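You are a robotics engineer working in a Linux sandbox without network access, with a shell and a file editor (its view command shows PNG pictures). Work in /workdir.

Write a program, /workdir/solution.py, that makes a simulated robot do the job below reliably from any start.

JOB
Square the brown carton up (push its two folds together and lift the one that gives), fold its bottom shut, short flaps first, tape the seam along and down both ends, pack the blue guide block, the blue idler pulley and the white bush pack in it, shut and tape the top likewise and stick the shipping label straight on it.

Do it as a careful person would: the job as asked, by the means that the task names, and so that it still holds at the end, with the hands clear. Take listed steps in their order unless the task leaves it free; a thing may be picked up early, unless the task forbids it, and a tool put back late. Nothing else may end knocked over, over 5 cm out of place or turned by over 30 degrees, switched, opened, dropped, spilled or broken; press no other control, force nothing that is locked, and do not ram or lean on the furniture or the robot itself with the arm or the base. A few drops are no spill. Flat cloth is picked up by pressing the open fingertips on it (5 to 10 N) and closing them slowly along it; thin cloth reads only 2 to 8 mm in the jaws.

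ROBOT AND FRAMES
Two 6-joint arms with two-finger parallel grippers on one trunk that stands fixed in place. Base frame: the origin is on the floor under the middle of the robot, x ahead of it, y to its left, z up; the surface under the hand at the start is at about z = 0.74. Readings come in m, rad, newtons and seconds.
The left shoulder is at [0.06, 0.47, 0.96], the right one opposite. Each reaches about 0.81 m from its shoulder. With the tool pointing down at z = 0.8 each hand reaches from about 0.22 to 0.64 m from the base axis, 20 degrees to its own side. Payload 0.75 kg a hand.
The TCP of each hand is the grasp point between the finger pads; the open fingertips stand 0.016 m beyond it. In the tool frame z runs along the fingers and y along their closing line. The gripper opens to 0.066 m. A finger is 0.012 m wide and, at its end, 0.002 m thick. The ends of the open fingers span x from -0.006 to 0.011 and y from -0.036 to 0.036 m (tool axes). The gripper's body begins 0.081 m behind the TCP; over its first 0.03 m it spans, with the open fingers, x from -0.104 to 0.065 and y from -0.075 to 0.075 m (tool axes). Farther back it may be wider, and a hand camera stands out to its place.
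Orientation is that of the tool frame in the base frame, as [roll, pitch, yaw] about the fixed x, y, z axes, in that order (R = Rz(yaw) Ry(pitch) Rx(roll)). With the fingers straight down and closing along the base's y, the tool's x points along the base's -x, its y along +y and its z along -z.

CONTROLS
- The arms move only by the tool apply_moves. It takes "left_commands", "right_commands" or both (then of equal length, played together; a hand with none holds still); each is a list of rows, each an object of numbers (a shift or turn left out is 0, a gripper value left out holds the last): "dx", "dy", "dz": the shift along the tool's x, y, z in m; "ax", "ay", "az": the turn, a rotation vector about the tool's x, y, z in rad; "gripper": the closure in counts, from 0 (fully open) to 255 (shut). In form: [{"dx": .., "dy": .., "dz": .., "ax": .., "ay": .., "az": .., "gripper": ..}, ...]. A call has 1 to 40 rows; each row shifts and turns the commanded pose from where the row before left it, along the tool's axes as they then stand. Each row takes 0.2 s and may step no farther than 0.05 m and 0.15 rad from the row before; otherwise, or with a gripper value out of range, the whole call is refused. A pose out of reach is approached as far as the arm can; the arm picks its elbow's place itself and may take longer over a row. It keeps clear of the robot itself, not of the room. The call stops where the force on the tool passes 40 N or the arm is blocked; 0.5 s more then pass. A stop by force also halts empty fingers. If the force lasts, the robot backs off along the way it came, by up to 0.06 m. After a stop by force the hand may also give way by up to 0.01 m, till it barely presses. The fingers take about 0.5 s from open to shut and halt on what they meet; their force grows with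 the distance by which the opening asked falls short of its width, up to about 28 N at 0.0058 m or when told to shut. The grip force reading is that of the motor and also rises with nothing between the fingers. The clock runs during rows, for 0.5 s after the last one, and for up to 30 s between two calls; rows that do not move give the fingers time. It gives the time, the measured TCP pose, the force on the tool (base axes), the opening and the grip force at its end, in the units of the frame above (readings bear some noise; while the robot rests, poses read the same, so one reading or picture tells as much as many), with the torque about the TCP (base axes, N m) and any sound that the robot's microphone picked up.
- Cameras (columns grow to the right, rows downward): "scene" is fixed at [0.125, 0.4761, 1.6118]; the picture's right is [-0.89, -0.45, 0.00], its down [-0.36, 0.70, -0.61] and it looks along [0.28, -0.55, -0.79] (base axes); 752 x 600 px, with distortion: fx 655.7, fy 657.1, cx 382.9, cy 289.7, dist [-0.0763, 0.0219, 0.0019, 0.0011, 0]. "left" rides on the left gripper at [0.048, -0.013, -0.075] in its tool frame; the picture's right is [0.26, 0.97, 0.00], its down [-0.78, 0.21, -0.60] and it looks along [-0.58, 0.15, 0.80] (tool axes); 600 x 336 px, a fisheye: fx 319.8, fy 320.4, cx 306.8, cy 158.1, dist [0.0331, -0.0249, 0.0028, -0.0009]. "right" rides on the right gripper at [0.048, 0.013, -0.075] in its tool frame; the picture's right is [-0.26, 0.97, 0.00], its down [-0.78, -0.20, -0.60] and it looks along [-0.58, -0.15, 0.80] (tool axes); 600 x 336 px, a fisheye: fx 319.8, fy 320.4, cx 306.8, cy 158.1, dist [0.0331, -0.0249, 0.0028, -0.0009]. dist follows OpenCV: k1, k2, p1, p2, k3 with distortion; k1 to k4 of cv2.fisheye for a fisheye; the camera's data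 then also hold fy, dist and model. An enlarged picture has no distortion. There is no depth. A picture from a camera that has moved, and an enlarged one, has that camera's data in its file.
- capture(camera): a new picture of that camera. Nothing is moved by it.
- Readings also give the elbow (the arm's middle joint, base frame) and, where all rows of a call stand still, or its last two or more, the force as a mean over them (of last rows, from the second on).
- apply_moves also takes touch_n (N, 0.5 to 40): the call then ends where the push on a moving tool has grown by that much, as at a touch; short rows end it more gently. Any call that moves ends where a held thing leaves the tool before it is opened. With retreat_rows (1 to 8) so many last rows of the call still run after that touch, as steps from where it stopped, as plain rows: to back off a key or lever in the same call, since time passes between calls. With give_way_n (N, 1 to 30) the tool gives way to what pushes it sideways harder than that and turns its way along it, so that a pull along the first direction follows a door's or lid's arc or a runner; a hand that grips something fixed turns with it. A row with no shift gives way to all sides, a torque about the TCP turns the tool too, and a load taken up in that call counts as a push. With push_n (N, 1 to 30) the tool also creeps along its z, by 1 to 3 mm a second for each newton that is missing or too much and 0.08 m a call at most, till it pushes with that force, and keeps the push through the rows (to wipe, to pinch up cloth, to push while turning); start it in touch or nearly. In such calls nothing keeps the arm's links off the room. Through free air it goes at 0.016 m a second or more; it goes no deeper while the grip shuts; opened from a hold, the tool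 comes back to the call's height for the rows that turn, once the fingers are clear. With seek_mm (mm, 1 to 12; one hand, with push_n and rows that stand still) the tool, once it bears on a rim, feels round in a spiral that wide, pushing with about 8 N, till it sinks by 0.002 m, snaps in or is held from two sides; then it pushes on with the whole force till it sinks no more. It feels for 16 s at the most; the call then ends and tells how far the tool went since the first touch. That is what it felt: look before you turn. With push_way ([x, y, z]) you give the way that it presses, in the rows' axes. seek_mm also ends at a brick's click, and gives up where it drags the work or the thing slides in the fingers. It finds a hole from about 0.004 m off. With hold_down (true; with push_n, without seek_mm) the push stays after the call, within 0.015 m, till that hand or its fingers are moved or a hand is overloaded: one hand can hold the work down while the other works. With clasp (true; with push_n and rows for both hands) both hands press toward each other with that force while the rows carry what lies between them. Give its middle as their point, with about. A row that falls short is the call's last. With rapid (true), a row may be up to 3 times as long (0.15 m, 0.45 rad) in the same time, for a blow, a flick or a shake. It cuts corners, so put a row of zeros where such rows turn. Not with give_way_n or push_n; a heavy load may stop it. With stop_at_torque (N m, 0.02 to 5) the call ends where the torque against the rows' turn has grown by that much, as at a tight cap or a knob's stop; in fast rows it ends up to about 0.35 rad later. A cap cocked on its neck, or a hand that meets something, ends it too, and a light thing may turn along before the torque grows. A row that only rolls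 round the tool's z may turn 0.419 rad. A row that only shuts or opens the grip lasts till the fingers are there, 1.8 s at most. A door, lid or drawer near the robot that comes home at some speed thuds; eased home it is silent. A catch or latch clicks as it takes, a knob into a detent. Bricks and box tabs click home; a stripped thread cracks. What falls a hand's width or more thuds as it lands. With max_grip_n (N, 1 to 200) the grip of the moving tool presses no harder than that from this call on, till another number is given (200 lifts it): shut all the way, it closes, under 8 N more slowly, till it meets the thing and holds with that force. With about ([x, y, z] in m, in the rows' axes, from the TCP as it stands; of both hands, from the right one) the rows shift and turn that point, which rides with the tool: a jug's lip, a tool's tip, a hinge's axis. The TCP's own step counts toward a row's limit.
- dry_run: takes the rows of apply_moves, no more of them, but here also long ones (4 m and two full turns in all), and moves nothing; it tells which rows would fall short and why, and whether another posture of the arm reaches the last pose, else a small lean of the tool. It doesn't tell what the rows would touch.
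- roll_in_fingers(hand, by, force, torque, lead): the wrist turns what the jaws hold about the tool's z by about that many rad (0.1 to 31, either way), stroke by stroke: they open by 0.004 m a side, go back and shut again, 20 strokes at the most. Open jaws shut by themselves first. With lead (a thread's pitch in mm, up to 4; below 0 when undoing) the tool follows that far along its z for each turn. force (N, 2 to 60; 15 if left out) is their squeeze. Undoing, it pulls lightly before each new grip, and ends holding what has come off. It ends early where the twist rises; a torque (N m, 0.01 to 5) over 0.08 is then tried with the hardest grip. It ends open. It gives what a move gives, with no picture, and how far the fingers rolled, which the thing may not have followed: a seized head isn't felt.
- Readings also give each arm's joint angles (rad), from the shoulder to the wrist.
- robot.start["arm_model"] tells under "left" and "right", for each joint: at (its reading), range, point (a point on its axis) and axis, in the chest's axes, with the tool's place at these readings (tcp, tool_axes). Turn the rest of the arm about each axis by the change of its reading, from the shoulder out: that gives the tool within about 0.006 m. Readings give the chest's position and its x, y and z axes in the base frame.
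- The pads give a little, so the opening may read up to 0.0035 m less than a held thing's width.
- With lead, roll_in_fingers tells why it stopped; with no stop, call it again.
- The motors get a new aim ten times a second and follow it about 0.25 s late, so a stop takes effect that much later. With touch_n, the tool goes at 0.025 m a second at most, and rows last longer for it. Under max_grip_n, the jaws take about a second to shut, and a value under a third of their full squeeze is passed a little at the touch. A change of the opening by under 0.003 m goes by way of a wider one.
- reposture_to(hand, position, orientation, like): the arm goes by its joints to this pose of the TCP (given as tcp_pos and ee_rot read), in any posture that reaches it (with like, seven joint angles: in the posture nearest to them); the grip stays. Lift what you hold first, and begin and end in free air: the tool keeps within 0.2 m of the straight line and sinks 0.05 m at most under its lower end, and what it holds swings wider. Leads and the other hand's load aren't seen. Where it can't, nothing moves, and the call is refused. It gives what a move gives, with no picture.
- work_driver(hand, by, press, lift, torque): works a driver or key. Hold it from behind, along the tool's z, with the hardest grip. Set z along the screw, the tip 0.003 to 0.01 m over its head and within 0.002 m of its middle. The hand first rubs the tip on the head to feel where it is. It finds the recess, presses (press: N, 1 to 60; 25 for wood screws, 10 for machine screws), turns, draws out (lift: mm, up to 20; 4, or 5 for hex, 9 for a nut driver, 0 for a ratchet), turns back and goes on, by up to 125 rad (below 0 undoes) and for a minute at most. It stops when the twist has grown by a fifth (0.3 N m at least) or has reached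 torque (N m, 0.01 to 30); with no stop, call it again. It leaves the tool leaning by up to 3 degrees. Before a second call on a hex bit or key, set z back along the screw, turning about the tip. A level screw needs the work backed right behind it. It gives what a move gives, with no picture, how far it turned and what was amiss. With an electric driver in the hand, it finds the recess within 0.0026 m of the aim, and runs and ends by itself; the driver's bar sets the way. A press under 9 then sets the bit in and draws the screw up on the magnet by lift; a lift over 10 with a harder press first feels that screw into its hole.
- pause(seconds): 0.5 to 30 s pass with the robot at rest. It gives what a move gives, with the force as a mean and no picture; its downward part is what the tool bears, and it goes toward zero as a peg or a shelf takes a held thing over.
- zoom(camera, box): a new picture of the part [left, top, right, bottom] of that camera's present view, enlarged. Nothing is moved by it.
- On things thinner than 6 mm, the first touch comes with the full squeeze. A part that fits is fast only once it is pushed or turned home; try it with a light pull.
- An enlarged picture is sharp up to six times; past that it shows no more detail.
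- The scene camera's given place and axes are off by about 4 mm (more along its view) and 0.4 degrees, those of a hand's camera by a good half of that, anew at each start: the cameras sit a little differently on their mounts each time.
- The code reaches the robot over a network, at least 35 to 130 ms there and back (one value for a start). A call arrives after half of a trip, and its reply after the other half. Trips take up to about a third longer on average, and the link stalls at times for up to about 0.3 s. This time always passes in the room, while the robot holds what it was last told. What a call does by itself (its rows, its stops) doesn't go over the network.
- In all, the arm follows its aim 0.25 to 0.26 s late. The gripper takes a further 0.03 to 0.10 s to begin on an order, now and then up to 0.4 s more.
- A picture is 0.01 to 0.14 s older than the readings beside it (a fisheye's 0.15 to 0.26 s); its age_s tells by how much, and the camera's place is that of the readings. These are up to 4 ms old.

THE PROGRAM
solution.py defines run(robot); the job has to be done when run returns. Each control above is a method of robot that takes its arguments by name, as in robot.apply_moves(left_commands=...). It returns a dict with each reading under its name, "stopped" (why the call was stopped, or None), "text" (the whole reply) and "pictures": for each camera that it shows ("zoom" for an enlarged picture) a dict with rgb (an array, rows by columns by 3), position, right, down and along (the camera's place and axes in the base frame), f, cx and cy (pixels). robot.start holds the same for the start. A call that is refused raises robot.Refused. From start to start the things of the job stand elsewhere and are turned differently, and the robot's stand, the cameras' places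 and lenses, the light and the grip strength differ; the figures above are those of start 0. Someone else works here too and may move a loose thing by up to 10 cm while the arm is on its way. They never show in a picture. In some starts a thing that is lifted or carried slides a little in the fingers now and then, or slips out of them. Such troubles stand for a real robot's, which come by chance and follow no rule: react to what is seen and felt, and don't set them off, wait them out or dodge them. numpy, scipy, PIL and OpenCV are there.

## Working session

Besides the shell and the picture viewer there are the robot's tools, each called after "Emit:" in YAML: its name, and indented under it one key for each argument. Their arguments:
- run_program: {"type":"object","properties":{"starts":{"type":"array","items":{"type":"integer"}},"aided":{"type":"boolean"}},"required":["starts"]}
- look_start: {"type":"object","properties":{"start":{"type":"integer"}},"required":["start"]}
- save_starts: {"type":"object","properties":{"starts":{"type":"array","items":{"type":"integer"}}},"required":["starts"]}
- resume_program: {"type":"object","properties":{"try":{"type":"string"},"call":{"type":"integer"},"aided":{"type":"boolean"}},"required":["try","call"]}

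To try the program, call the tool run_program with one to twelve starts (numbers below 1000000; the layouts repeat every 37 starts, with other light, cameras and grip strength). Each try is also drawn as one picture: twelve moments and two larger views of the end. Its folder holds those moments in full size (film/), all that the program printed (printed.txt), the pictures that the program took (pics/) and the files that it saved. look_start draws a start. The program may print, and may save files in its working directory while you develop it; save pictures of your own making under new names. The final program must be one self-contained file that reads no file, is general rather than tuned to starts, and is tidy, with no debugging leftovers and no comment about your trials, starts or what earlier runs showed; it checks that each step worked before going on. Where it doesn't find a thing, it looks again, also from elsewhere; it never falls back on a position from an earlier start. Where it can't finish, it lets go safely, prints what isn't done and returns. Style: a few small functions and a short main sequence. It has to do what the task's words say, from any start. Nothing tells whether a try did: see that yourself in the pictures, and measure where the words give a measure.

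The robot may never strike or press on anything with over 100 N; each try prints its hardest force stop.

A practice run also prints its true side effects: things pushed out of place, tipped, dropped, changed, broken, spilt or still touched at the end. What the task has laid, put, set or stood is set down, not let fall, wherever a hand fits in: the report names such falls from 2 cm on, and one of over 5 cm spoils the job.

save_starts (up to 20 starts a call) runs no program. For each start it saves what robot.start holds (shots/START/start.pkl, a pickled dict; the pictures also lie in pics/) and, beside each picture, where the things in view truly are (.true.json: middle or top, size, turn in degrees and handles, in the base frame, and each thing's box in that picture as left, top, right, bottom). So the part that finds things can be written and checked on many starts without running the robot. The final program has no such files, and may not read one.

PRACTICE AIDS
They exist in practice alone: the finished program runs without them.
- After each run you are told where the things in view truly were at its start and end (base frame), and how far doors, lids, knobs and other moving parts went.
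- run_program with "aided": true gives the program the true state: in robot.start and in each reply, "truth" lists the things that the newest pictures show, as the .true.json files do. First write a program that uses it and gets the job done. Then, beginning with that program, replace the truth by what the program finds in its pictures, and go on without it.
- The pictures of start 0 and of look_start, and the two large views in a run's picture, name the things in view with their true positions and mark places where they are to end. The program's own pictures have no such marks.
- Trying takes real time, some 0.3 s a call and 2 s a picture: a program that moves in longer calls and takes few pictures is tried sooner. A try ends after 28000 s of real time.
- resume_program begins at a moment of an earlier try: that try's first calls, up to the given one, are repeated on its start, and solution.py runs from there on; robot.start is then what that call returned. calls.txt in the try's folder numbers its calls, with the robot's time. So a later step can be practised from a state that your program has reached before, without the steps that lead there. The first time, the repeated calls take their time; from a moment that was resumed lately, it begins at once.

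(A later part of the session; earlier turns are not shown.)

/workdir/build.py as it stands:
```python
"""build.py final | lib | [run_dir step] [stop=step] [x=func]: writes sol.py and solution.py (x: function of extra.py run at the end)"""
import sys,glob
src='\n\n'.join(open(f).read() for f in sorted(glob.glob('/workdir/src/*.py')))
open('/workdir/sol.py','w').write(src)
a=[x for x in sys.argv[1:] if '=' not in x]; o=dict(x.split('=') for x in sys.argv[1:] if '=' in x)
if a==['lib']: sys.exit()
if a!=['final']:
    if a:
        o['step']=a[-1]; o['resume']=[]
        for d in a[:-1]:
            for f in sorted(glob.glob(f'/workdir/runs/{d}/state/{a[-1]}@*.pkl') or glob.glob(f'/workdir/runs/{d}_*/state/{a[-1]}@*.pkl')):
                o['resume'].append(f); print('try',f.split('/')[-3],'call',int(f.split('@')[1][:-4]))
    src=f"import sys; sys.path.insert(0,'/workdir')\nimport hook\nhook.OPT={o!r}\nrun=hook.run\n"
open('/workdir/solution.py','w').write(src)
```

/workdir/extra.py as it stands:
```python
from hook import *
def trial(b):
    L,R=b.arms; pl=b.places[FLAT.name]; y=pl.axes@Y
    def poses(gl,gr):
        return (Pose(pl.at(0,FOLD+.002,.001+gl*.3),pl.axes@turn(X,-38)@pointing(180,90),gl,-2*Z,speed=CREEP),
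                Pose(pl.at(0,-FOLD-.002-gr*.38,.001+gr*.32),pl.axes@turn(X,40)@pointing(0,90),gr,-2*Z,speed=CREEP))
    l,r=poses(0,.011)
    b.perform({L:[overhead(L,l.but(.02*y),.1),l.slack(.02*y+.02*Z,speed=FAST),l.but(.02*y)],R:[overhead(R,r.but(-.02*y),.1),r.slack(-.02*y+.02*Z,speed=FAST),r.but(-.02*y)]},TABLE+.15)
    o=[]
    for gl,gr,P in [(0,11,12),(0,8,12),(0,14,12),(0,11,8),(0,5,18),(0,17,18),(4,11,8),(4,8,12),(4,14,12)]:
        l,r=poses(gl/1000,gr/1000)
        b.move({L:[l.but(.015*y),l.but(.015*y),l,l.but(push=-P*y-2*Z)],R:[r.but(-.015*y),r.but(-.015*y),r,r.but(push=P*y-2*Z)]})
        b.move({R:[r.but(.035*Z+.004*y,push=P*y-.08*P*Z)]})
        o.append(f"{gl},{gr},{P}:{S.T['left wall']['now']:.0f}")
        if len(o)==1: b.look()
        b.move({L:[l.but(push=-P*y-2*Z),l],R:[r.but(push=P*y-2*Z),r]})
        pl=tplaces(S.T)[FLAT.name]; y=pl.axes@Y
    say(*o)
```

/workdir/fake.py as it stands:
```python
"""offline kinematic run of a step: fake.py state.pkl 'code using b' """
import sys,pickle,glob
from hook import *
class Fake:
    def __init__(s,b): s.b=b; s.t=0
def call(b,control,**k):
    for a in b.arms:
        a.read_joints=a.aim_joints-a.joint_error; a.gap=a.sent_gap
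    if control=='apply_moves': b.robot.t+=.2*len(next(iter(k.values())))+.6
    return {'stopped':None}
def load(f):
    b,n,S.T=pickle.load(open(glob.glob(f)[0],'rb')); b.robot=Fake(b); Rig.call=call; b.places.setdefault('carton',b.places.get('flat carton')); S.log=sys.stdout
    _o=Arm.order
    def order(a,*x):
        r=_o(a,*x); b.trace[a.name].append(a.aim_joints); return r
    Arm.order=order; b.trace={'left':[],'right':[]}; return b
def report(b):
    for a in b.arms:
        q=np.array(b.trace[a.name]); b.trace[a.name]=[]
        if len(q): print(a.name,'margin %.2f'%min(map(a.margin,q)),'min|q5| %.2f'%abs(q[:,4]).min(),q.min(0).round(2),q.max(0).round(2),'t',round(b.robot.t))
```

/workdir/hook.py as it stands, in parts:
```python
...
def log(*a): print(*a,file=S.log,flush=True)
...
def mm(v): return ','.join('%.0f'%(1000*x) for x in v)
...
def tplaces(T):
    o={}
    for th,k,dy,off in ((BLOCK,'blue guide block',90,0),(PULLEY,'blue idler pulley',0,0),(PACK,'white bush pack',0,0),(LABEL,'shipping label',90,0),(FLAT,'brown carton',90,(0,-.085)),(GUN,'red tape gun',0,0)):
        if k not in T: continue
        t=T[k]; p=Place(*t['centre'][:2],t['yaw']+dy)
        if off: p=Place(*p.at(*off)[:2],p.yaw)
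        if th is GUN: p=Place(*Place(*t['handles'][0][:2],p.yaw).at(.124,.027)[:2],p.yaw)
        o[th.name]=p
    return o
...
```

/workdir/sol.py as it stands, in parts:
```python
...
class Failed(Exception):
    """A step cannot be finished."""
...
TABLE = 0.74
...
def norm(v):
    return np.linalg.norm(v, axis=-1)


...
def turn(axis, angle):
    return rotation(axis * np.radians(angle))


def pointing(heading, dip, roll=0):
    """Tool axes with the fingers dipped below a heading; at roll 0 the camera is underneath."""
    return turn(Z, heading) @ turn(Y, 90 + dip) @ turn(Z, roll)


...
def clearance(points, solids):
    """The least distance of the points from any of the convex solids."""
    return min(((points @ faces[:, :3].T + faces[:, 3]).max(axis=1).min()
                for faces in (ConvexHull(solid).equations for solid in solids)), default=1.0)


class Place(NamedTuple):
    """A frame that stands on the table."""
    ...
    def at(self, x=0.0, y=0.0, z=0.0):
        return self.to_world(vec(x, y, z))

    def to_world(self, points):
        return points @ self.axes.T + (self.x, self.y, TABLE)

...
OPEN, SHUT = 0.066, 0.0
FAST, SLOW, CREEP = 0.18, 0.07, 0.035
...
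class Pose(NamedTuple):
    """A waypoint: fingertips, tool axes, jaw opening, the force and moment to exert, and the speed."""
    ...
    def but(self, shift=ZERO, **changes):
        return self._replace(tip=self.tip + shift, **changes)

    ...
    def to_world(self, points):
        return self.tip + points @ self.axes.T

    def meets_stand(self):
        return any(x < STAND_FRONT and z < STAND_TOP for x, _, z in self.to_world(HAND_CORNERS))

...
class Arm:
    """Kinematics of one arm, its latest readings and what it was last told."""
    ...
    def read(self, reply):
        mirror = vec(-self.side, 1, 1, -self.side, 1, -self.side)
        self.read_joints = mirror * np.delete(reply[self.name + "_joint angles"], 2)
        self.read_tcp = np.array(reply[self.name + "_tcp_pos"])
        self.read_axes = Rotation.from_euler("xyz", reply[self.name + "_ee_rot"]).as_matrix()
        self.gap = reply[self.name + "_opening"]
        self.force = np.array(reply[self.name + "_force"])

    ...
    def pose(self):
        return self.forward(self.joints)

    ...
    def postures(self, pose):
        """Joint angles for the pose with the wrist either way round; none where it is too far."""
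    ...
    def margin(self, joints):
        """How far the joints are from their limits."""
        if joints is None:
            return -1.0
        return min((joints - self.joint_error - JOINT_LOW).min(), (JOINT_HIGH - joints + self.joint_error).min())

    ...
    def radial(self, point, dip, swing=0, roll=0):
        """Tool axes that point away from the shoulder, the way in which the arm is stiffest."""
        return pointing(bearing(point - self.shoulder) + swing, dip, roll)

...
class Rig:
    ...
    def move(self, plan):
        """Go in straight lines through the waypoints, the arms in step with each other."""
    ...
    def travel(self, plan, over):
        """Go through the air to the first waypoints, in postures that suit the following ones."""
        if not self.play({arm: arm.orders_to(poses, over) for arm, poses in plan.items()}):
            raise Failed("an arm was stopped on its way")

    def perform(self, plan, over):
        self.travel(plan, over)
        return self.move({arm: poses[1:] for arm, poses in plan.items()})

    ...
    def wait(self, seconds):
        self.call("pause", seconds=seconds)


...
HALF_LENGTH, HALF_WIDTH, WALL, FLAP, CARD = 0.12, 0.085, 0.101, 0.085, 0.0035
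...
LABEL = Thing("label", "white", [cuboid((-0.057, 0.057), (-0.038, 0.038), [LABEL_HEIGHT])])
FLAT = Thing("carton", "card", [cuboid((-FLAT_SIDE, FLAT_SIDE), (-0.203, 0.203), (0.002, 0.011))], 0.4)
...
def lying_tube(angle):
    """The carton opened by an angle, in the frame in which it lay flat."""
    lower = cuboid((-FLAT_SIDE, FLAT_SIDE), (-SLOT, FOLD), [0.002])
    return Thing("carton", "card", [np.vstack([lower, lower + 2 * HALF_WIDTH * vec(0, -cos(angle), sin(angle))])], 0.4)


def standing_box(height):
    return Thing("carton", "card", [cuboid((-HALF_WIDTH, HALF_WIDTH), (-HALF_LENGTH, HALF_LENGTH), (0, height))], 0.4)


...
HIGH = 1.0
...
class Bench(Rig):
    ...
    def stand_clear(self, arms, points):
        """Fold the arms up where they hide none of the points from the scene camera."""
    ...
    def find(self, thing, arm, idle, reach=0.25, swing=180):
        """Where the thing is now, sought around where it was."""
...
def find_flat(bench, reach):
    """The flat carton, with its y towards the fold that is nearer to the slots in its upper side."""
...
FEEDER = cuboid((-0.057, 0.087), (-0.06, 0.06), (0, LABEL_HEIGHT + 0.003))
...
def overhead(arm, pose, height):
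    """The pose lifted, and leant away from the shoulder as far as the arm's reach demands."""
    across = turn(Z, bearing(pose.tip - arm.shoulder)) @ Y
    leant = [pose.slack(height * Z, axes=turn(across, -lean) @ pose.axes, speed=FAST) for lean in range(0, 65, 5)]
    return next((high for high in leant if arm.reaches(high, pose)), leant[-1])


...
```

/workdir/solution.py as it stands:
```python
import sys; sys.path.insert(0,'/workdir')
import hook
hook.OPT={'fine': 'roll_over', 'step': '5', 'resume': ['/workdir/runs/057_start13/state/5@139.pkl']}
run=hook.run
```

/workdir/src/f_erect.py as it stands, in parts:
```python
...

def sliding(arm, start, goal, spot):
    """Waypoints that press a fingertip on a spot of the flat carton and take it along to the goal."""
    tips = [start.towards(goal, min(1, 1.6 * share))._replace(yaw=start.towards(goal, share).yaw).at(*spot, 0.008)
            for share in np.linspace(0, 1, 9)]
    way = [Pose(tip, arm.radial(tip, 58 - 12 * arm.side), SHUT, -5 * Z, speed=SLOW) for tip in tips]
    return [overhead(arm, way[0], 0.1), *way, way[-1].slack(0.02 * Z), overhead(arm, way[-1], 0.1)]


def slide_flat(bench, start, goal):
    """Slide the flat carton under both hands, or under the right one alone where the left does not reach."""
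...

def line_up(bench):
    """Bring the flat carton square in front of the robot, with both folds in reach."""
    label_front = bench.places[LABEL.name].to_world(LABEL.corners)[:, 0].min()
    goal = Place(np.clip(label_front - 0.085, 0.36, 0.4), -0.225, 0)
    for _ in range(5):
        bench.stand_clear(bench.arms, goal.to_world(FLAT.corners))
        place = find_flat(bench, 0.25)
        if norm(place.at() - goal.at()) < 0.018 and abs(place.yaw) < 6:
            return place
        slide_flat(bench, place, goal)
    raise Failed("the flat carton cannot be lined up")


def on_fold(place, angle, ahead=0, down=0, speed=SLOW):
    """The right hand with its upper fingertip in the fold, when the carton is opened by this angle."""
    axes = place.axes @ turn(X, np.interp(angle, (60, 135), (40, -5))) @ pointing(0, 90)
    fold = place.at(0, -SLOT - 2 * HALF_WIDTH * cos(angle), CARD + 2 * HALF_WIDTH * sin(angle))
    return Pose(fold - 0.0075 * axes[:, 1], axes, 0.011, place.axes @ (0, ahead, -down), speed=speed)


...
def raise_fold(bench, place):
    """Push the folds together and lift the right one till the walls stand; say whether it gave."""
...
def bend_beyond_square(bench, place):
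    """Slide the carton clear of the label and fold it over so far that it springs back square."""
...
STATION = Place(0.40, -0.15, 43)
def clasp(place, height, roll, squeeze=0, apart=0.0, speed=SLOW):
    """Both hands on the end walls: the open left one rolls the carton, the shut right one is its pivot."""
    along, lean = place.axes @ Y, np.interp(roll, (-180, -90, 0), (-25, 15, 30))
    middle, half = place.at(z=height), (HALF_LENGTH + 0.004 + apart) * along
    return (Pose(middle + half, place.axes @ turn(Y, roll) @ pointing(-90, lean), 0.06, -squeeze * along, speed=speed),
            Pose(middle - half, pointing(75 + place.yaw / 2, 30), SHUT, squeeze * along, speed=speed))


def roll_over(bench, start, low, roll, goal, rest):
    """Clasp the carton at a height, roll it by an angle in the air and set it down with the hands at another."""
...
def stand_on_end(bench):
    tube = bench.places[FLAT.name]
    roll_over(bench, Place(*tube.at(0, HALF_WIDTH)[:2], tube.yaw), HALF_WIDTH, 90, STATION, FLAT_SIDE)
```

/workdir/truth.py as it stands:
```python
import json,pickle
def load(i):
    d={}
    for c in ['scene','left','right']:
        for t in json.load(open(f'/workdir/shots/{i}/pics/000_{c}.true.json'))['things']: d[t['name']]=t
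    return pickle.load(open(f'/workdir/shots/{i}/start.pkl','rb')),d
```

```bash
cd /workdir && sed -i 's/(-180, -90, 0), (-25, 15, 30))/(-180, -90, 0), (-25, 5, 30))/' src/f_erect.py && cat >> hook.py <<'E'
_ot=Arm.orders_to
def ot_(a,poses,over):
    try: return _ot(a,poses,over)
    except Failed:
        for p in poses: log('   ',mm(p.tip),'STAND' if p.meets_stand() else '',*['%.2f %s'%(a.margin(q),q.round(1)) for q in a.postures(p)])
        raise
Arm.orders_to=ot_
E
python3 build.py 057 5 fine=roll_over; python3 - <<'E' 2>&1 | grep -v '^  File\|\^\^'
from fake import *
import truth as tr
b=load('runs/053_start13/state/4@*')
for x in (.36,.41):
  for yaw in (-8,8):
    p=Place(x,-.235,yaw); raise_fold(b,p); bend_beyond_square(b,p); b.places['carton']=p._replace(y=-.3);  stand_on_end(b)
report(b)
o=[]
for i in range(37):
    T={k.replace('brown carton ',''):v for k,v in tr.load(i)[1].items()}; P=tplaces(T)
    if 'label' not in P: continue
    lf=P['label'].to_world(LABEL.corners)[:,0].min()
    g=Place(np.clip(lf-.085,.36,.4),-.275,0); F=P['label'].to_world(FEEDER)
    o.append('%d:%d/%d'%(i,1e3*clearance(F,[g.to_world(lying_tube(135).corners)]),1e3*clearance(F,[g._replace(y=-.225).to_world(lying_tube(90).corners)])))
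print(*o)
roll_over(b,STATION,.12,180,Place(.365,-.015,28),.07); report(b)
E
```

```text
try 057_start13 call 139
left margin 0.06 min|q5| 0.07 [-1.31 -0.16  0.9  -1.94 -1.19 -0.29] [-0.08  1.16  2.2   2.34  1.03  1.72] t 189
right margin 0.29 min|q5| 0.07 [-0.6  -0.35  1.34 -2.1  -1.54 -2.74] [0.75 0.71 2.53 1.51 1.54 1.32] t 189
0:73/130 1:61/98 2:70/70 3:-2/17 4:67/90 5:83/144 6:2/30 7:38/79 8:91/155 9:-15/4 10:52/99 11:2/30 12:37/57 13:12/44 14:73/130 15:124/132 16:73/130 17:45/90 18:37/79 19:92/142 20:16/16 21:68/121 22:4/33 23:38/79 24:73/130 25:46/46 26:1/28 27:37/76 28:73/130 29:58/58 30:17/50 31:2/30 32:42/42 33:83/83 34:2/30 35:116/190 36:32/72
    281,-23,990  1.05 [-1.3  0.2  2.   1.8  0.5  1.1] 1.05 [-1.3  0.2  2.  -1.4 -0.5 -2. ]
    295,-37,860 STAND 0.69 [-1.3  0.5  2.   2.3  0.6  0.5] 0.42 [-1.3  0.5  2.  -0.8 -0.6 -2.6]
    315,-59,860 STAND 0.65 [-1.3  0.6  1.9  2.3  0.6  0.6] 0.47 [-1.3  0.6  1.9 -0.8 -0.6 -2.6]
    315,-59,860 STAND 0.65 [-1.3  0.6  1.9  2.3  0.6  0.6] 0.47 [-1.3  0.6  1.9 -0.8 -0.6 -2.6]
    315,-59,930  0.81 [-1.3  0.4  1.9  2.   0.5  0.9] 0.78 [-1.3  0.4  1.9 -1.1 -0.5 -2.3]
    314,-40,930  0.25 [-1.2  0.4  2.   2.8  0.6 -0.2] 0.07 [-1.2  0.4  2.  -0.4 -0.6  3. ]
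    313,-20,930  0.06 [-1.1  0.4  2.2  3.   0.9 -0.7] 0.60 [-1.1  0.4  2.2 -0.2 -0.9  2.4]
    312,-1,930  0.11 [-1.2  0.5  2.2  2.9  1.1 -1.1] 0.70 [-1.2  0.5  2.2 -0.2 -1.1  2.1]
    310,18,930  0.25 [-1.2  0.5  2.3  2.8  1.2 -1.4] 0.63 [-1.2  0.5  2.3 -0.4 -1.2  1.7]
    309,38,930  0.36 [-1.2  0.4  2.3  2.7  1.1 -1.8] 0.71 [-1.2  0.4  2.3 -0.5 -1.1  1.4]
    308,57,930  0.40 [-1.2  0.2  2.4  2.6  0.9 -2.1] 0.74 [-1.2  0.2  2.4 -0.5 -0.9  1.1]
    308,76,930  0.26 [-1.1  0.1  2.4  2.8  0.6 -2.5] 0.71 [-1.1  0.1  2.4 -0.4 -0.6  0.7]
    307,94,930  0.24 [-0.9  0.   2.4 -2.7  0.3  2.8] 0.71 [-0.9  0.   2.4  0.4 -0.3 -0.3]
    307,94,807 STAND -0.03 [-0.9  0.4  2.4 -2.9  0.8  3.1] 0.69 [-0.9  0.4  2.4  0.2 -0.8 -0.1]
    307,94,810 STAND -0.03 [-0.9  0.4  2.4 -2.9  0.8  3.1] 0.69 [-0.9  0.4  2.4  0.2 -0.8 -0.1]
    293,121,810 STAND -0.04 [-0.9  0.4  2.5 -2.9  0.8  3.1] 0.58 [-0.9  0.4  2.5  0.2 -0.8 -0. ]
    283,139,960  0.53 [-0.9 -0.2  2.5 -2.4  0.3  2.5] 0.59 [-0.9 -0.2  2.5  0.7 -0.3 -0.6]
Traceback (most recent call last):
sol.Failed: the left hand cannot work at [0.283 0.139 0.96 ]
```

```bash
cd /workdir && python3 - <<'E'
p='src/f_erect.py'; s=open(p).read()
s=s.replace("(-25, 5, 30))","(-45, 5, 45))")
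a=s.index('def line_up'); e=s.index('def on_fold')
s=s[:a]+'''def line_up(bench):
    """Bring the flat carton square in front of the robot, with both folds in reach."""
    for _ in range(6):
        bench.stand_clear(bench.arms, LINED_UP.to_world(FLAT.corners))
        place = find_flat(bench, 0.25)
        if norm(place.at() - LINED_UP.at()) < 0.018 and abs(place.yaw) < 6:
            return place
        slide_flat(bench, place, LINED_UP)
    raise Failed("the flat carton cannot be lined up")


'''+s[e:]
s=s.replace("def sliding(","LINED_UP = Place(0.365, -0.225, 0)\n\n\ndef sliding(")
open(p,'w').write(s)
E
python3 build.py 057 5 fine=roll_over; python3 - <<'E' 2>&1 | grep -v '^  File\|\^\^'
from fake import *
b=load('runs/053_start13/state/4@*')
for x in (.345,.385):
  for yaw in (-8,8):
    p=Place(x,-.235,yaw); raise_fold(b,p); bend_beyond_square(b,p); b.places['carton']=p._replace(y=-.3);  stand_on_end(b)
report(b)
roll_over(b,STATION,.12,180,Place(.365,-.015,28),.07); report(b)
E
```

```text
try 057_start13 call 139
    309,-44,955  0.37 [-1.   0.5  2.1 -2.7  1.  -1.8] 0.74 [-1.   0.5  2.1  0.4 -1.   1.3]
    312,-63,825 STAND 0.30 [-1.   0.9  1.9 -2.8  1.2 -1.7] 0.33 [-1.   0.9  1.9  0.4 -1.2  1.4]
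    316,-93,825 STAND 0.28 [-1.   0.9  1.8 -2.8  1.1 -1.7] 0.29 [-1.   0.9  1.8  0.3 -1.1  1.4]
    316,-93,825 STAND 0.28 [-1.   0.9  1.8 -2.8  1.1 -1.7] 0.29 [-1.   0.9  1.8  0.3 -1.1  1.4]
    316,-93,930  0.32 [-1.   0.6  1.9 -2.8  0.9 -1.8] 0.59 [-1.   0.6  1.9  0.4 -0.9  1.3]
    315,-86,930  0.03 [-1.1  0.6  1.9 -3.1  0.9 -1.8] 0.63 [-1.1  0.6  1.9  0.1 -0.9  1.3]
    314,-81,930  0.10 [-1.2  0.5  1.9  2.9  0.8 -1.8] 0.67 [-1.2  0.5  1.9 -0.2 -0.8  1.3]
    314,-75,930  0.42 [-1.3  0.5  1.9  2.6  0.7 -1.8] 0.71 [-1.3  0.5  1.9 -0.5 -0.7  1.4]
    313,-71,930  0.75 [-1.3  0.5  1.9  2.2  0.6 -1.7] 0.75 [-1.3  0.5  1.9 -0.9 -0.6  1.5]
    313,-67,930  0.77 [-1.3  0.4  1.8  1.9  0.5 -1.5] 0.77 [-1.3  0.4  1.8 -1.3 -0.5  1.6]
    314,-64,930  0.79 [-1.3  0.4  1.7  1.4  0.5 -1.3] 0.79 [-1.3  0.4  1.7 -1.7 -0.5  1.8]
    314,-61,930  0.80 [-1.3  0.4  1.7  1.   0.5 -1.1] 0.80 [-1.3  0.4  1.7 -2.1 -0.5  2. ]
    315,-59,930  0.81 [-1.2  0.4  1.6  0.7  0.5 -0.9] 0.60 [-1.2  0.4  1.6 -2.5 -0.5  2.2]
    315,-59,872  0.72 [-1.2  0.5  1.7  0.9  0.4 -1.2] 0.72 [-1.2  0.5  1.7 -2.2 -0.4  2. ]
    315,-59,876  0.72 [-1.2  0.5  1.7  0.9  0.4 -1.2] 0.72 [-1.2  0.5  1.7 -2.3 -0.4  2. ]
    295,-37,876  0.79 [-1.3  0.4  1.8  1.   0.4 -1.3] 0.79 [-1.3  0.4  1.8 -2.1 -0.4  1.8]
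    281,-23,1026  1.06 [-1.3  0.2  1.6  0.5  0.7 -0.7] 0.46 [-1.3  0.2  1.6 -2.6 -0.7  2.4]
Traceback (most recent call last):
sol.Failed: the left hand cannot work at [ 0.281 -0.023  1.026]
```

Emit:
resume_program:
  try: "057_start13"
  call: 139
  aided: true

```text
start 13: the program ran to its end; ended at 313 s after 18 calls; force stops 0; side effects: none; picture: runs/059_start13/film.png
truly, at the start (base frame, m): brown carton middle [0.354, -0.172, 0.742], turned 7.0 degrees; blue guide block middle [0.335, 0.077, 0.754], turned 50.0 degrees; brown carton inside top [0.359, -0.217, 0.828], turned 7.0 degrees; blue idler pulley middle [0.42, 0.301, 0.753], turned 165.0 degrees; white bush pack middle [0.368, 0.185, 0.755], turned 169.0 degrees; shipping label middle [0.546, 0.1, 0.815], turned -70.0 degrees; brown carton left wall middle [0.319, -0.176, 0.749], turned to 2.0 degrees (shut 90.0, open 0.0); brown carton left bottom flap middle [0.33, -0.266, 0.749], turned to 0.0 degrees (shut 90.0, open 0.0); brown carton front bottom flap middle [0.365, -0.265, 0.742], turned to 0.0 degrees (shut 90.0, open 0.0); brown carton left top flap middle [0.309, -0.087, 0.749], turned to 0.0 degrees (shut 90.0, open 0.0); brown carton front top flap middle [0.343, -0.079, 0.742], turned to 0.0 degrees (shut 90.0, open 0.0); brown carton back wall middle [0.523, -0.152, 0.752], turned to 178.0 degrees (shut 90.0, open 0.0); brown carton back bottom flap middle [0.534, -0.245, 0.752], turned to 0.0 degrees (shut 90.0, open 0.0); brown carton back top flap middle [0.512, -0.059, 0.752], turned to 0.0 degrees (shut 90.0, open 0.0); red tape gun middle [0.413, -0.453, 0.769], turned 17.0 degrees; label feeder middle [0.571, 0.109, 0.777], turned -70.0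 degrees
truly, at the end (base frame, m): brown carton middle [0.34, -0.209, 0.876], turned -48.0 degrees; blue guide block middle [0.424, 0.439, 0.754], turned 90.0 degrees; brown carton inside top [0.404, -0.15, 0.921], turned -48.0 degrees; blue idler pulley middle [0.42, 0.301, 0.753], turned 165.0 degrees; white bush pack middle [0.306, 0.437, 0.755], turned 180.0 degrees; shipping label middle [0.546, 0.1, 0.815], turned -70.0 degrees; brown carton right bottom flap middle [0.486, -0.24, 0.966], turned to 0.0 degrees (shut 90.0, open 0.0); brown carton left bottom flap middle [0.322, -0.06, 0.966], turned to 0.0 degrees (shut 90.0, open 0.0); brown carton right wall middle [0.486, -0.24, 0.876], turned to 90.3 degrees (shut 90.0, open 0.0); brown carton left wall middle [0.322, -0.06, 0.876], turned to 90.3 degrees (shut 90.0, open 0.0); brown carton front bottom flap middle [0.34, -0.209, 0.97], turned to 0.2 degrees (shut 90.0, open 0.0); brown carton back bottom flap middle [0.468, -0.091, 0.97], turned to 0.0 degrees (shut 90.0, open 0.0); brown carton right top flap middle [0.486, -0.24, 0.787], turned to -0.0 degrees (shut 90.0, open 0.0); brown carton back wall middle [0.468, -0.091, 0.876], turned to 89.7 degrees (shut 90.0, open 0.0); brown carton left top flap middle [0.322, -0.06, 0.787], turned to 1.2 degrees (shut 90.0, open 0.0); brown carton front top flap middle [0.34, -0.209, 0.783], turned to 0.1 degrees (shut 90.0, open 0.0)
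truly, parts that move: brown carton left wall turns from 90 (shut) to 0 (open) degrees: 2 at the start, 2 to 90.6 on the way, 90.3 at the end; brown carton left bottom flap turns from 90 (shut) to 0 (open) degrees: 0 at the start, 0 to 0 on the way, 0 at the end; brown carton front bottom flap turns from 90 (shut) to 0 (open) degrees: 0 at the start, 0 to 0.2 on the way, 0.2 at the end; brown carton left top flap turns from 90 (shut) to 0 (open) degrees: 0 at the start, 0 to 1.2 on the way, 1.2 at the end; brown carton front top flap turns from 90 (shut) to 0 (open) degrees: 0 at the start, 0 to 0.1 on the way, 0.1 at the end; brown carton back wall turns from 90 (shut) to 0 (open) degrees: 178 at the start, 89.4 to 178 on the way, 89.7 at the end; brown carton back bottom flap turns from 90 (shut) to 0 (open) degrees: 0 at the start, 0 to 0 on the way, 0 at the end; brown carton back top flap turns from 90 (shut) to 0 (open) degrees: 0 at the start, -1.2 to 0 on the way, -1.2 at the end
DONE 313s call 157 C 404,-150,876 y42 up-90 p-0 w90 lt1
```

```bash
cd /workdir && cat > lg.sh <<'E'
#!/bin/bash
# lg.sh run [from-call] [lines]
f=$(ls -d /workdir/runs/$1* | head -1)/log.txt
awk -v n=${2:-0} '/^\[/{k=substr($1,2)+0} k>=n' $f | grep -v ' pic \|stand_clear' | sed -E 's/s [a-z_<>]+ \|/ |/; s/ \|\| / /' | cut -c1-210 | head -${3:-60}
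E
chmod +x lg.sh; ./lg.sh 059; for r in 023 033 034 036; do echo "== $r"; cat runs/${r}_*/solution.py | grep -v '^import\|^from\|^sys'; done
```

```text
===== 5 stand it on end
[140] 290 | l 385,21,958 e 1,1,3 f 1,-1,0 o60 | r 408,-325,958 e 2,2,3 f -0,1,0 o0 C 396,-153,828 y3 up-0 p0 w86 bt-1 lt1
[141] 291 | l 387,1,828 e 2,-0,3 f -2,2,2 o60 | r 408,-305,829 e 3,1,4 f -0,0,1 o0 C 396,-153,828 y3 up-0 p0 w86 bt-1 lt1
[142] 293 | l 390,-28,828 e 3,1,3 f -3,5,2 o60 | r 407,-279,827 e 4,-2,2 f 2,-2,-2 o0 C 397,-151,829 y3 up0 p0 w87 bt-1 lt1
[143] 294 | l 393,-29,828 e 5,0,3 f -4,12,2 o60 | r 407,-277,827 e 4,-0,2 f 2,-10,-0 o0 C 399,-150,829 y3 up-0 p-0 w90 bt-1 lt1
[144] 296 | l 390,-29,929 e 3,0,-1 f 4,6,-4 o60 | r 407,-278,933 e 4,-2,3 f 0,-8,-3 o0 C 397,-151,933 y3 up-0 p-1 w89 bt-1 lt1
[145] 297 | l 382,-28,931 e 5,2,1 f 2,5,-5 o60 | r 418,-276,931 e 4,-1,1 f -1,-8,0 o0 C 399,-149,933 y8 up-11 p-1 w90 bt-1 lt1
[146] 298 | l 371,-30,930 e 4,1,0 f 1,4,-3 o60 | r 429,-274,932 e 3,-1,2 f -0,-7,-0 o0 C 399,-150,934 y12 up-22 p-0 w90 bt-1 lt1
[147] 300 | l 358,-34,928 e -0,-0,-2 f -2,7,-4 o60 | r 440,-272,932 e 4,-2,2 f -2,-6,-1 o0 C 398,-151,934 y18 up-34 p-1 w89 bt-1 lt1
[148] 301 | l 348,-38,929 e -1,-1,-1 f -3,7,-3 o60 | r 450,-268,932 e 3,-3,2 f 1,-6,1 o0 C 399,-152,935 y23 up-45 p-1 w89 bt-1 lt1
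[149] 302 | l 340,-43,929 e 0,-1,-1 f -3,7,-4 o60 | r 461,-264,932 e 4,-4,2 f -0,-7,-0 o0 C 401,-152,935 y28 up-56 p-0 w89 lt1
[150] 304 | l 331,-48,932 e -0,-1,2 f -5,7,-2 o60 | r 470,-259,931 e 3,-4,1 f 1,-7,1 o0 C 401,-152,936 y33 up-68 p-0 w90 lt1
[151] 305 | l 322,-54,934 e -1,-2,4 f -5,9,-2 o60 | r 480,-251,932 e 5,-3,2 f 2,-6,-0 o0 C 403,-151,938 y38 up-79 p1 w90 lt1
[152] 306 | l 315,-60,933 e -1,-1,3 f -6,10,-0 o60 | r 489,-245,931 e 4,-4,1 f 2,-6,0 o0 C 403,-150,926 y42 up-90 p6 w90 bt-1 lt1
[153] 308 | l 316,-61,877 e 0,-2,4 f -6,5,1 o60 | r 490,-246,874 e 5,-5,2 f 8,-6,1 o0 C 405,-152,880 y43 up-90 p1 w91 lt1
[154] 309 | l 316,-60,875 e 0,-1,-1 f 0,-2,-2 o60 | r 489,-245,875 e 5,-4,-1 f 2,-0,0 o0 C 404,-151,878 y42 up-90 p1 w90 lt1
[155] 310 | l 296,-38,877 e 1,-1,1 f 1,-4,-2 o60 | r 508,-263,877 e 3,-0,2 f -4,-0,0 o0 C 404,-150,876 y42 up-90 p-0 w90 lt1
[156] 312 | l 278,-21,1027 e -3,2,1 f 0,-0,-2 o60 | r 521,-278,1025 e 3,-1,-0 f 0,-1,-3 o0 C 404,-150,876 y42 up-90 p-0 w90 lt1
DONE 313s call 157 C 404,-150,876 y42 up-90 p-0 w90 lt1
== 023
def run(robot):
    b=Bot(robot,('022_start14',79))
    c,eL,eW,eH=cpose(b)
    H={'left':V(*b.T['left bottom flap']['pivot']),'right':V(*b.T['right bottom flap']['pivot'])}
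    def both(a,r=.06,up=0,pitch=60):
        o={}
        for n,s in SIDE.items():
            R=frame(s*eL,x=-Z)@Ry(pitch*D)
            o[n]=(H[n]+r*(Z*np.cos(a*D)+s*eL*np.sin(a*D))+Z*up-R@V(0,0,.016),R,0)
        return o
    def go(*ks,**k): b.go(left=[x['left'] for x in ks],right=[x['right'] for x in ks],**k); b.st()
    go(both(-25,up=.06),both(-25))
    a0=0
    for a in (45,90,120,150):
        go(*[both(t) for t in range(a0,a+1,15)],v=.06)
        go(*[both(t) for t in range(a,a-70,-15)],v=.08); a0=a-60
    b.pic()
    go(both(90,up=.12)); b.call('pause',seconds=10); b.st(); b.pic()
== 033
def run(robot):
    b=Bot(robot,('032_start14',104))
    c,d,e=expect(b,V(.38,-.13,.876),Rz(-45*D)@-X)   # d: toward the left end, e: toward the near/right side
    top=c+Z*.05
    def push(n,R,s,a,r=.068,up=0,F=3,along=0):
        t=a*D; p=top+d*along+s*e*.087+r*(Z*np.cos(t)-s*e*np.sin(t))+Z*up-R@TIP
        return (p+give(n,p,R,F*(-s*e*np.cos(t)-Z*np.sin(t))),R,0)
    RH=frame(-Z*np.cos(8*D)-e*np.sin(8*D),x=e); A=top+e*.005-Z*.027-RH@TIP
    RL=radial('left',c,45,-20)
    P2=lambda a,**k: push('left',RL,-1,a,along=.05,**k)
    b.go(right=[(A+(0,0,.14),RH,.066),(A,None,None,.08)],left=jpath(b,'left',*P2(-25,up=.06,F=0))+[P2(-20,F=0)]); b.st(); b.pic()
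    for a in (15,30,45):
        b.go(left=[P2(t) for t in (a-8,a)],v=.04); b.st(a,'l')
    b.pic()
    b.go(right=[(A+(0,0,.14)+e*.02,)]); b.st()
    b.go(left=[P2(60),P2(75,r=.06),P2(90,r=.055,F=10)],v=.05); b.st('','l')
    RR=radial('right',c,60)
    P1=lambda a,**k: push('right',RR,1,a,along=-.02,**k)
    b.go(right=[P1(-30,up=.06,F=0),P1(-20,F=0)]); b.pic()
    for a in range(0,91,30):
        b.go(right=[P1(t,r=.07-t/6000) for t in (a-15,a)],v=.05); b.st(a,'r')
        if b.last['stopped'] or np.linalg.norm(b.Rr.f)>20: return
    b.call('pause',seconds=2); b.pic()
    b.go(left=[(b.L.ap+(0,0,.12),)],right=[(b.Rr.ap+(0,0,.12),)],v=.1); b.st(); b.pic()
== 034
def run(robot):
    b=Bot(robot,('032_start14',104))
    c,d,e=expect(b,V(.38,-.13,.876),Rz(-45*D)@-X)   # d: toward the left end, e: toward the near/right side
    top=c+Z*.05
    def push(n,R,s,a,r=.068,up=0,F=8,along=0):
        t=a*D; p=top+d*along+s*e*.087+r*(Z*np.cos(t)-s*e*np.sin(t))+Z*up-R@TIP
        return (p+give(n,p,R,F*(-s*e*np.cos(t)-Z*np.sin(t))),R,0)
    def PL(a,back=0,g=None,side=-1,pitch=25,F=None):
        H=top+e*side*.086; R0=frame(-d*np.cos(pitch*D)-Z*np.sin(pitch*D),x=-Z); p0=H+d*.09+Z*.04-R0@TIP-R0[:,2]*back
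        M=ex(d*side*a*D); p=H+M@(p0-H); R=M@R0; return (p+give('left',p,R,-Z*4*(a>0) if F is None else F),R,g)
    RH=frame(-Z*np.cos(8*D)-e*np.sin(8*D),x=e); A=top+e*.005-Z*.027-RH@TIP
    b.go(right=[(A+(0,0,.14),RH,.066),(A,None,None,.08)],left=jpath(b,'left',*PL(0,back=.08,g=.04),flip=True)); print(b.L.q)
    b.go(left=[(*PL(0),.06),(None,None,0),(None,)]); b.st()
    b.go(left=[PL(a) for a in (10,20,30,40)],w=.4); b.st(); b.pic()
    b.go(right=[(A+(0,0,.14)+e*.02,)])
    RR=radial('right',c,60)
    P1=lambda a,**k: push('right',RR,1,a,along=-.0,**k)
    b.go(left=[PL(a) for a in (50,60,70)]+[PL(80,F=-12*Z)],right=[P1(-30,up=.06,F=0),P1(-20,F=0)],w=.4); b.st(); b.pic()
    for a in range(15,91,15):
        b.go(right=[P1(a,r=.07-a/6000)],v=.05); b.st(a,'r')
        if b.last['stopped'] or np.linalg.norm(b.Rr.f)>25: return
    b.call('pause',seconds=2); b.pic()
    b.go(left=[PL(a) for a in (70,60,50)]+[PL(45,F=0*Z),(None,None,.03),(None,),PL(45,back=.08,F=0*Z)],w=.4); b.st()
    b.go(right=[P1(70,F=0),P1(50,F=0),P1(40,F=0,up=.06)],v=.1); b.st(); b.pic()
== 036
def run(robot):
    b=Bot(robot,('035_start14',112))
    c=V(.394,-.13,.876); d=V(-.722,.692,0); e=np.cross(Z,d)
    top=c+Z*.05
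    def push(n,R,s,a,r=.068,up=0,F=6,along=0,G=0*Z):
        t=a*D; p=top+d*along+s*e*.087+r*(Z*np.cos(t)-s*e*np.sin(t))+Z*up-R@TIP
        return (p+give(n,p,R,G+F*(-s*e*np.cos(t)-Z*np.sin(t))),R,0)
    RL=radial('left',c,50,-10); RR=radial('right',c,60)
    P1=lambda a,**k: push('left',RL,-1,a,along=.01,r=.06,**k)
    P2=lambda a,**k: push('right',RR,1,a,along=-.02,r=.07-max(a,0)/4000,**k)
    b.go(left=[(b.L.ap+Z*.09,)])
    b.go(left=jpath(b,'left',*P1(38,up=.05,F=0))+[P1(38,F=0),P1(55),P1(70),P1(90,F=12)]); b.st('','l')
    for a in range(0,91,15):
        b.go(right=[P2(a,F=6*(a>0))],left=[P1(90,F=12,G=e*4*np.cos(a*D)*(a>0))],v=.05); b.st(a,'lr')
        if b.last['stopped'] or np.linalg.norm(b.Rr.f)>25: return
    b.pic(); b.call('pause',seconds=2)
    b.go(right=[P2(70,F=0),P2(50,F=0),P2(40,F=0,up=.06)],left=[P1(70,F=0),P1(50,F=0),P1(40,F=0,up=.06)],v=.1); b.st('free',''); b.pic()
    c,d,e=expect(b,c,d); top=c+Z*.05; RL=radial('left',c,50,15); p=top+d*.07-RL@TIP
    b.go(left=[(p+Z*.09,RL,.066),(p+give('left',p,RL,-14*Z),None,None,.06)],right=[((.35,-.55,1.),DOWN,.05)]); b.st('','l'); b.pic()
    takegun(b)
```

```bash
cd /workdir && sed -i 's/(-45, 5, 45))/(-45, 2 - min(place.yaw, 15), 45))/; s/LINED_UP = Place(0.365/LINED_UP = Place(0.37/' src/f_erect.py && cat > src/g_flaps.py <<'E'
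# ------------------------------------------------------------------ the flaps

BOTTOM_UP, UPRIGHT = WALL + FLAP + 0.001, WALL + CARD


def on_short_flap(arm, place, top, angle, force=0):
    """A shut hand on the short flap at its end of the carton, when that is folded in by an angle."""
    flap = place.axes @ turn(X, arm.side * angle)
    tip = place.at(0, arm.side * (HALF_LENGTH + 0.002), top - CARD) + flap @ (0, 0.005 * arm.side, 0.055)
    axes = pointing(place.yaw - 90 * arm.side, 62 - 4 * arm.side)
    return Pose(tip, axes, SHUT, flap @ (0, -arm.side * force, 0), speed=SLOW)


def fold_short(bench, place, top):
    """Fold both short flaps far in and hold them, so that they stay nearly flat."""
    def arc(*stages):
        return {arm: [on_short_flap(arm, place, top, *stage) for stage in stages] for arm in bench.arms}

    inwards = arc([-20], [0], *([angle, 5] for angle in range(15, 136, 15)))
    bench.perform({arm: [overhead(arm, way[0], 0.06), *way] for arm, way in inwards.items()}, TABLE + top + 0.11)
    bench.wait(6)
    bench.move({arm: [*way, overhead(arm, way[-1], 0.09)] for arm, way in arc([110], [90], [70]).items()})


def on_long_flap(arm, place, top, angle, inwards=0, down=0):
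    """The left hand on the far long flap or the right hand on the near one, folded in by an angle."""
    flap = place.axes @ turn(Y, -arm.side * angle)
    tip = place.at(arm.side * HALF_WIDTH, 0.015 * arm.side, top) + flap @ (0.005 * arm.side, 0, 0.068 - angle / 9000)
    axes = arm.radial(place.at(), 55 - 7 * arm.side, -5 - 5 * arm.side)
    return Pose(tip, axes, SHUT, place.axes @ (-arm.side * inwards, 0, -down), speed=SLOW)


def fold_long(bench, place, top):
    """Fold the long flaps, while the right hand keeps the short ones from catching the first of them."""
    def arc(arm, *stages):
        return [on_long_flap(arm, place, top, *stage) for stage in stages]

    left, right = bench.arms
    rising = [-20], [0], (12, 5, 1), (28, 5.5, 3), (42, 4, 5.5), (48, 2, 7)
    closing = (60, 1, 8), (75, 0, 8), (90, 0, 12)
    far, near = arc(left, *rising), arc(right, *rising, *closing[:2], (90, 0, 9))
    keeper = Pose(place.at(-0.005, 0, top - 0.027), pointing(place.yaw, 82), OPEN, speed=SLOW)
    clear = keeper.but(0.14 * Z - 0.02 * place.axes @ X)
    bench.travel({left: [overhead(left, far[0], 0.06), *far, *arc(left, *closing)], right: [clear, keeper]},
                 TABLE + top + 0.11)
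    bench.move({left: far, right: [keeper]})
    bench.move({right: [clear]})
    bench.move({left: arc(left, *closing), right: [near[0].but(0.05 * Z, speed=FAST), near[0]]})
    bench.move({left: [left.aim.but(push=left.aim.push - 0.7 * pose.push * (1, 1, 0)) for pose in near], right: near})
    bench.wait(5)
    opening = {arm: arc(arm, [90], [70], [45]) for arm in bench.arms}
    bench.move({arm: [*way, overhead(arm, way[-1], 0.06)] for arm, way in opening.items()})


def find_box(bench, height):
    place = bench.places[FLAT.name]
    bench.stand_clear(bench.arms, place.to_world(standing_box(height).corners))
    return bench.find(standing_box(height), None, [], 0.15, 30)


def close_flaps(bench, top):
    fold_short(bench, find_box(bench, top + FLAP), top)
    fold_long(bench, find_box(bench, top + FLAP), top)
    find_box(bench, top)
E
cat >> src/f_erect.py <<'E'
E
sed -i 's/^    bench.perform(dict(zip(bench.arms, zip(\*(clasp(\*stage) for stage in stages)))), HIGH)/&\n    bench.places[FLAT.name] = goal/' src/f_erect.py
cat > src/z_main.py <<'E'
STEPS = [("find the carton", calibrate), ("find the other things", survey), ("make room", make_room),
         ("park the gun", park_gun), ("square the carton up", square_up), ("stand it on end", stand_on_end),
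         ("fold the bottom", lambda b: close_flaps(b, BOTTOM_UP))]
E
python3 build.py 057 5 fine=fold_; python3 - <<'E' 2>&1 | grep -v '^  File\|\^\^'
from fake import *
b=load('runs/053_start13/state/4@*')
for x in (.35,.39):
  for yaw in (-8,8):
    b.places['carton']=Place(x,-.3,yaw);  stand_on_end(b)
report(b)
roll_over(b,STATION,.12,180,Place(.365,-.015,28),.07); report(b)
for top in BOTTOM_UP,UPRIGHT:
  for f in fold_short,fold_long:
    f(b,STATION,top); print(f.__name__,top); report(b)
E
```

```text
try 057_start13 call 139
left margin 0.13 min|q5| 0.07 [-1.29 -0.19  1.32 -2.62 -1.21 -0.08] [-0.08  1.08  1.96  1.04  1.03  2.39] t 87
right margin 0.31 min|q5| 0.07 [-0.6  -0.42  1.34 -2.1  -1.54  0.29] [0.1  0.64 2.57 1.43 0.4  1.32] t 87
left margin 0.11 min|q5| 0.05 [-1.27 -0.23  1.61 -2.81 -1.2   0.44] [-0.91  0.52  2.43  1.14  0.58  2.94] t 113
right margin 0.31 min|q5| 0.90 [ 0.01  0.3   1.34 -2.1  -1.54  0.69] [ 0.42  0.67  1.93 -1.54 -0.9   1.32] t 113
fold_short 0.187
left margin 0.21 min|q5| 0.28 [-1.21 -0.43  0.67 -0.44  0.28 -0.51] [-0.91  0.69  2.34  0.27  1.26  0.54] t 131
right margin 0.22 min|q5| 0.07 [ 0.29  0.13  0.7  -1.9  -1.06 -2.01] [0.43 0.65 1.83 0.41 1.96 1.18] t 131
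fold_long 0.187
left margin 0.12 min|q5| 0.72 [-1.16  0.68  0.59 -0.35  0.72 -0.34] [-0.82  0.75  0.97  0.18  1.26  0.54] t 151
right margin 0.36 min|q5| 0.62 [ 0.42 -0.35  0.95 -0.    0.62 -1.82] [0.76 0.49 2.16 0.41 1.82 0.01] t 151
fold_short 0.10450000000000001
left margin 0.16 min|q5| 0.58 [-1.21  0.38  0.63 -0.22  0.58 -0.61] [-0.95  0.8   1.54  0.34  1.06  0.33] t 163
right margin 0.50 min|q5| 0.95 [ 0.29 -0.12  1.03  0.03  0.95 -2.09] [ 0.71  0.69  1.82  0.42  1.68 -0.06] t 163
fold_long 0.10450000000000001
left margin 0.37 min|q5| 0.53 [-1.16  0.65  0.94 -0.44  0.53 -0.41] [-0.82  0.85  1.08  0.21  0.97  0.67] t 183
right margin 0.61 min|q5| 0.34 [ 0.42 -0.28  1.22 -0.    0.34 -1.93] [0.76 0.5  2.35 0.4  1.57 0.01] t 183
```

Emit:
resume_program:
  try: "057_start13"
  call: 139
  aided: true

```text
start 13: the program ran to its end; ended at 400 s after 55 calls; force stops 0; side effects: none; picture: runs/060_start13/film.png
truly, at the start (base frame, m): brown carton middle [0.354, -0.172, 0.742], turned 7.0 degrees; blue guide block middle [0.335, 0.077, 0.754], turned 50.0 degrees; brown carton inside top [0.359, -0.217, 0.828], turned 7.0 degrees; blue idler pulley middle [0.42, 0.301, 0.753], turned 165.0 degrees; white bush pack middle [0.368, 0.185, 0.755], turned 169.0 degrees; shipping label middle [0.546, 0.1, 0.815], turned -70.0 degrees; brown carton left wall middle [0.319, -0.176, 0.749], turned to 2.0 degrees (shut 90.0, open 0.0); brown carton left bottom flap middle [0.33, -0.266, 0.749], turned to 0.0 degrees (shut 90.0, open 0.0); brown carton front bottom flap middle [0.365, -0.265, 0.742], turned to 0.0 degrees (shut 90.0, open 0.0); brown carton left top flap middle [0.309, -0.087, 0.749], turned to 0.0 degrees (shut 90.0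, open 0.0); brown carton front top flap middle [0.343, -0.079, 0.742], turned to 0.0 degrees (shut 90.0, open 0.0); brown carton back wall middle [0.523, -0.152, 0.752], turned to 178.0 degrees (shut 90.0, open 0.0); brown carton back bottom flap middle [0.534, -0.245, 0.752], turned to 0.0 degrees (shut 90.0, open 0.0); brown carton back top flap middle [0.512, -0.059, 0.752], turned to 0.0 degrees (shut 90.0, open 0.0); red tape gun middle [0.413, -0.453, 0.769], turned 17.0 degrees; label feeder middle [0.571, 0.109, 0.777], turned -70.0 degrees
truly, at the end (base frame, m): brown carton middle [0.293, -0.273, 0.876], turned -36.0 degrees; blue guide block middle [0.424, 0.439, 0.754], turned 90.0 degrees; brown carton inside top [0.344, -0.203, 0.921], turned -36.0 degrees; blue idler pulley middle [0.42, 0.301, 0.753], turned 165.0 degrees; white bush pack middle [0.306, 0.437, 0.755], turned 180.0 degrees; shipping label middle [0.546, 0.1, 0.815], turned -70.0 degrees; brown carton left bottom flap middle [0.282, -0.159, 0.931], turned to 79.4 degrees (shut 90.0, open 0.0); brown carton front bottom flap middle [0.293, -0.273, 0.97], turned to -0.4 degrees (shut 90.0, open 0.0); brown carton left wall middle [0.248, -0.133, 0.876], turned to 87.9 degrees (shut 90.0, open 0.0); brown carton left top flap middle [0.249, -0.133, 0.787], turned to 1.2 degrees (shut 90.0, open 0.0); brown carton front top flap middle [0.294, -0.272, 0.783], turned to 2.0 degrees (shut 90.0, open 0.0); brown carton back bottom flap middle [0.4, -0.137, 0.97], turned to 1.5 degrees (shut 90.0, open 0.0); brown carton right bottom flap middle [0.411, -0.25, 0.928], turned to 83.1 degrees (shut 90.0, open 0.0)
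truly, parts that move: brown carton left wall turns from 90 (shut) to 0 (open) degrees: 2 at the start, 2 to 92.4 on the way, 87.9 at the end; brown carton left bottom flap turns from 90 (shut) to 0 (open) degrees: 0 at the start, 0 to 137.2 on the way, 79.4 at the end; brown carton front bottom flap turns from 90 (shut) to 0 (open) degrees: 0 at the start, -0.4 to 0.2 on the way, -0.4 at the end; brown carton left top flap turns from 90 (shut) to 0 (open) degrees: 0 at the start, 0 to 1.2 on the way, 1.2 at the end; brown carton front top flap turns from 90 (shut) to 0 (open) degrees: 0 at the start, -0.4 to 2.9 on the way, 2 at the end; brown carton back wall turns from 90 (shut) to 0 (open) degrees: 178 at the start, 87.6 to 178 on the way, 92.1 at the end; brown carton back bottom flap turns from 90 (shut) to 0 (open) degrees: 0 at the start, -0.9 to 13.7 on the way, 1.5 at the end; brown carton back top flap turns from 90 (shut) to 0 (open) degrees: 0 at the start, -1.2 to 1.5 on the way, -0.3 at the end
  ! call 176 fold_long<close_flaps stopped in row 3 (right hand): the arm was blocked; the commanded pose is now the measured one {}
DONE 400s call 194 C 346,-205,876 y54 up-90 p0 w88 bb1 ft2 lb79 lt1 rb83
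```

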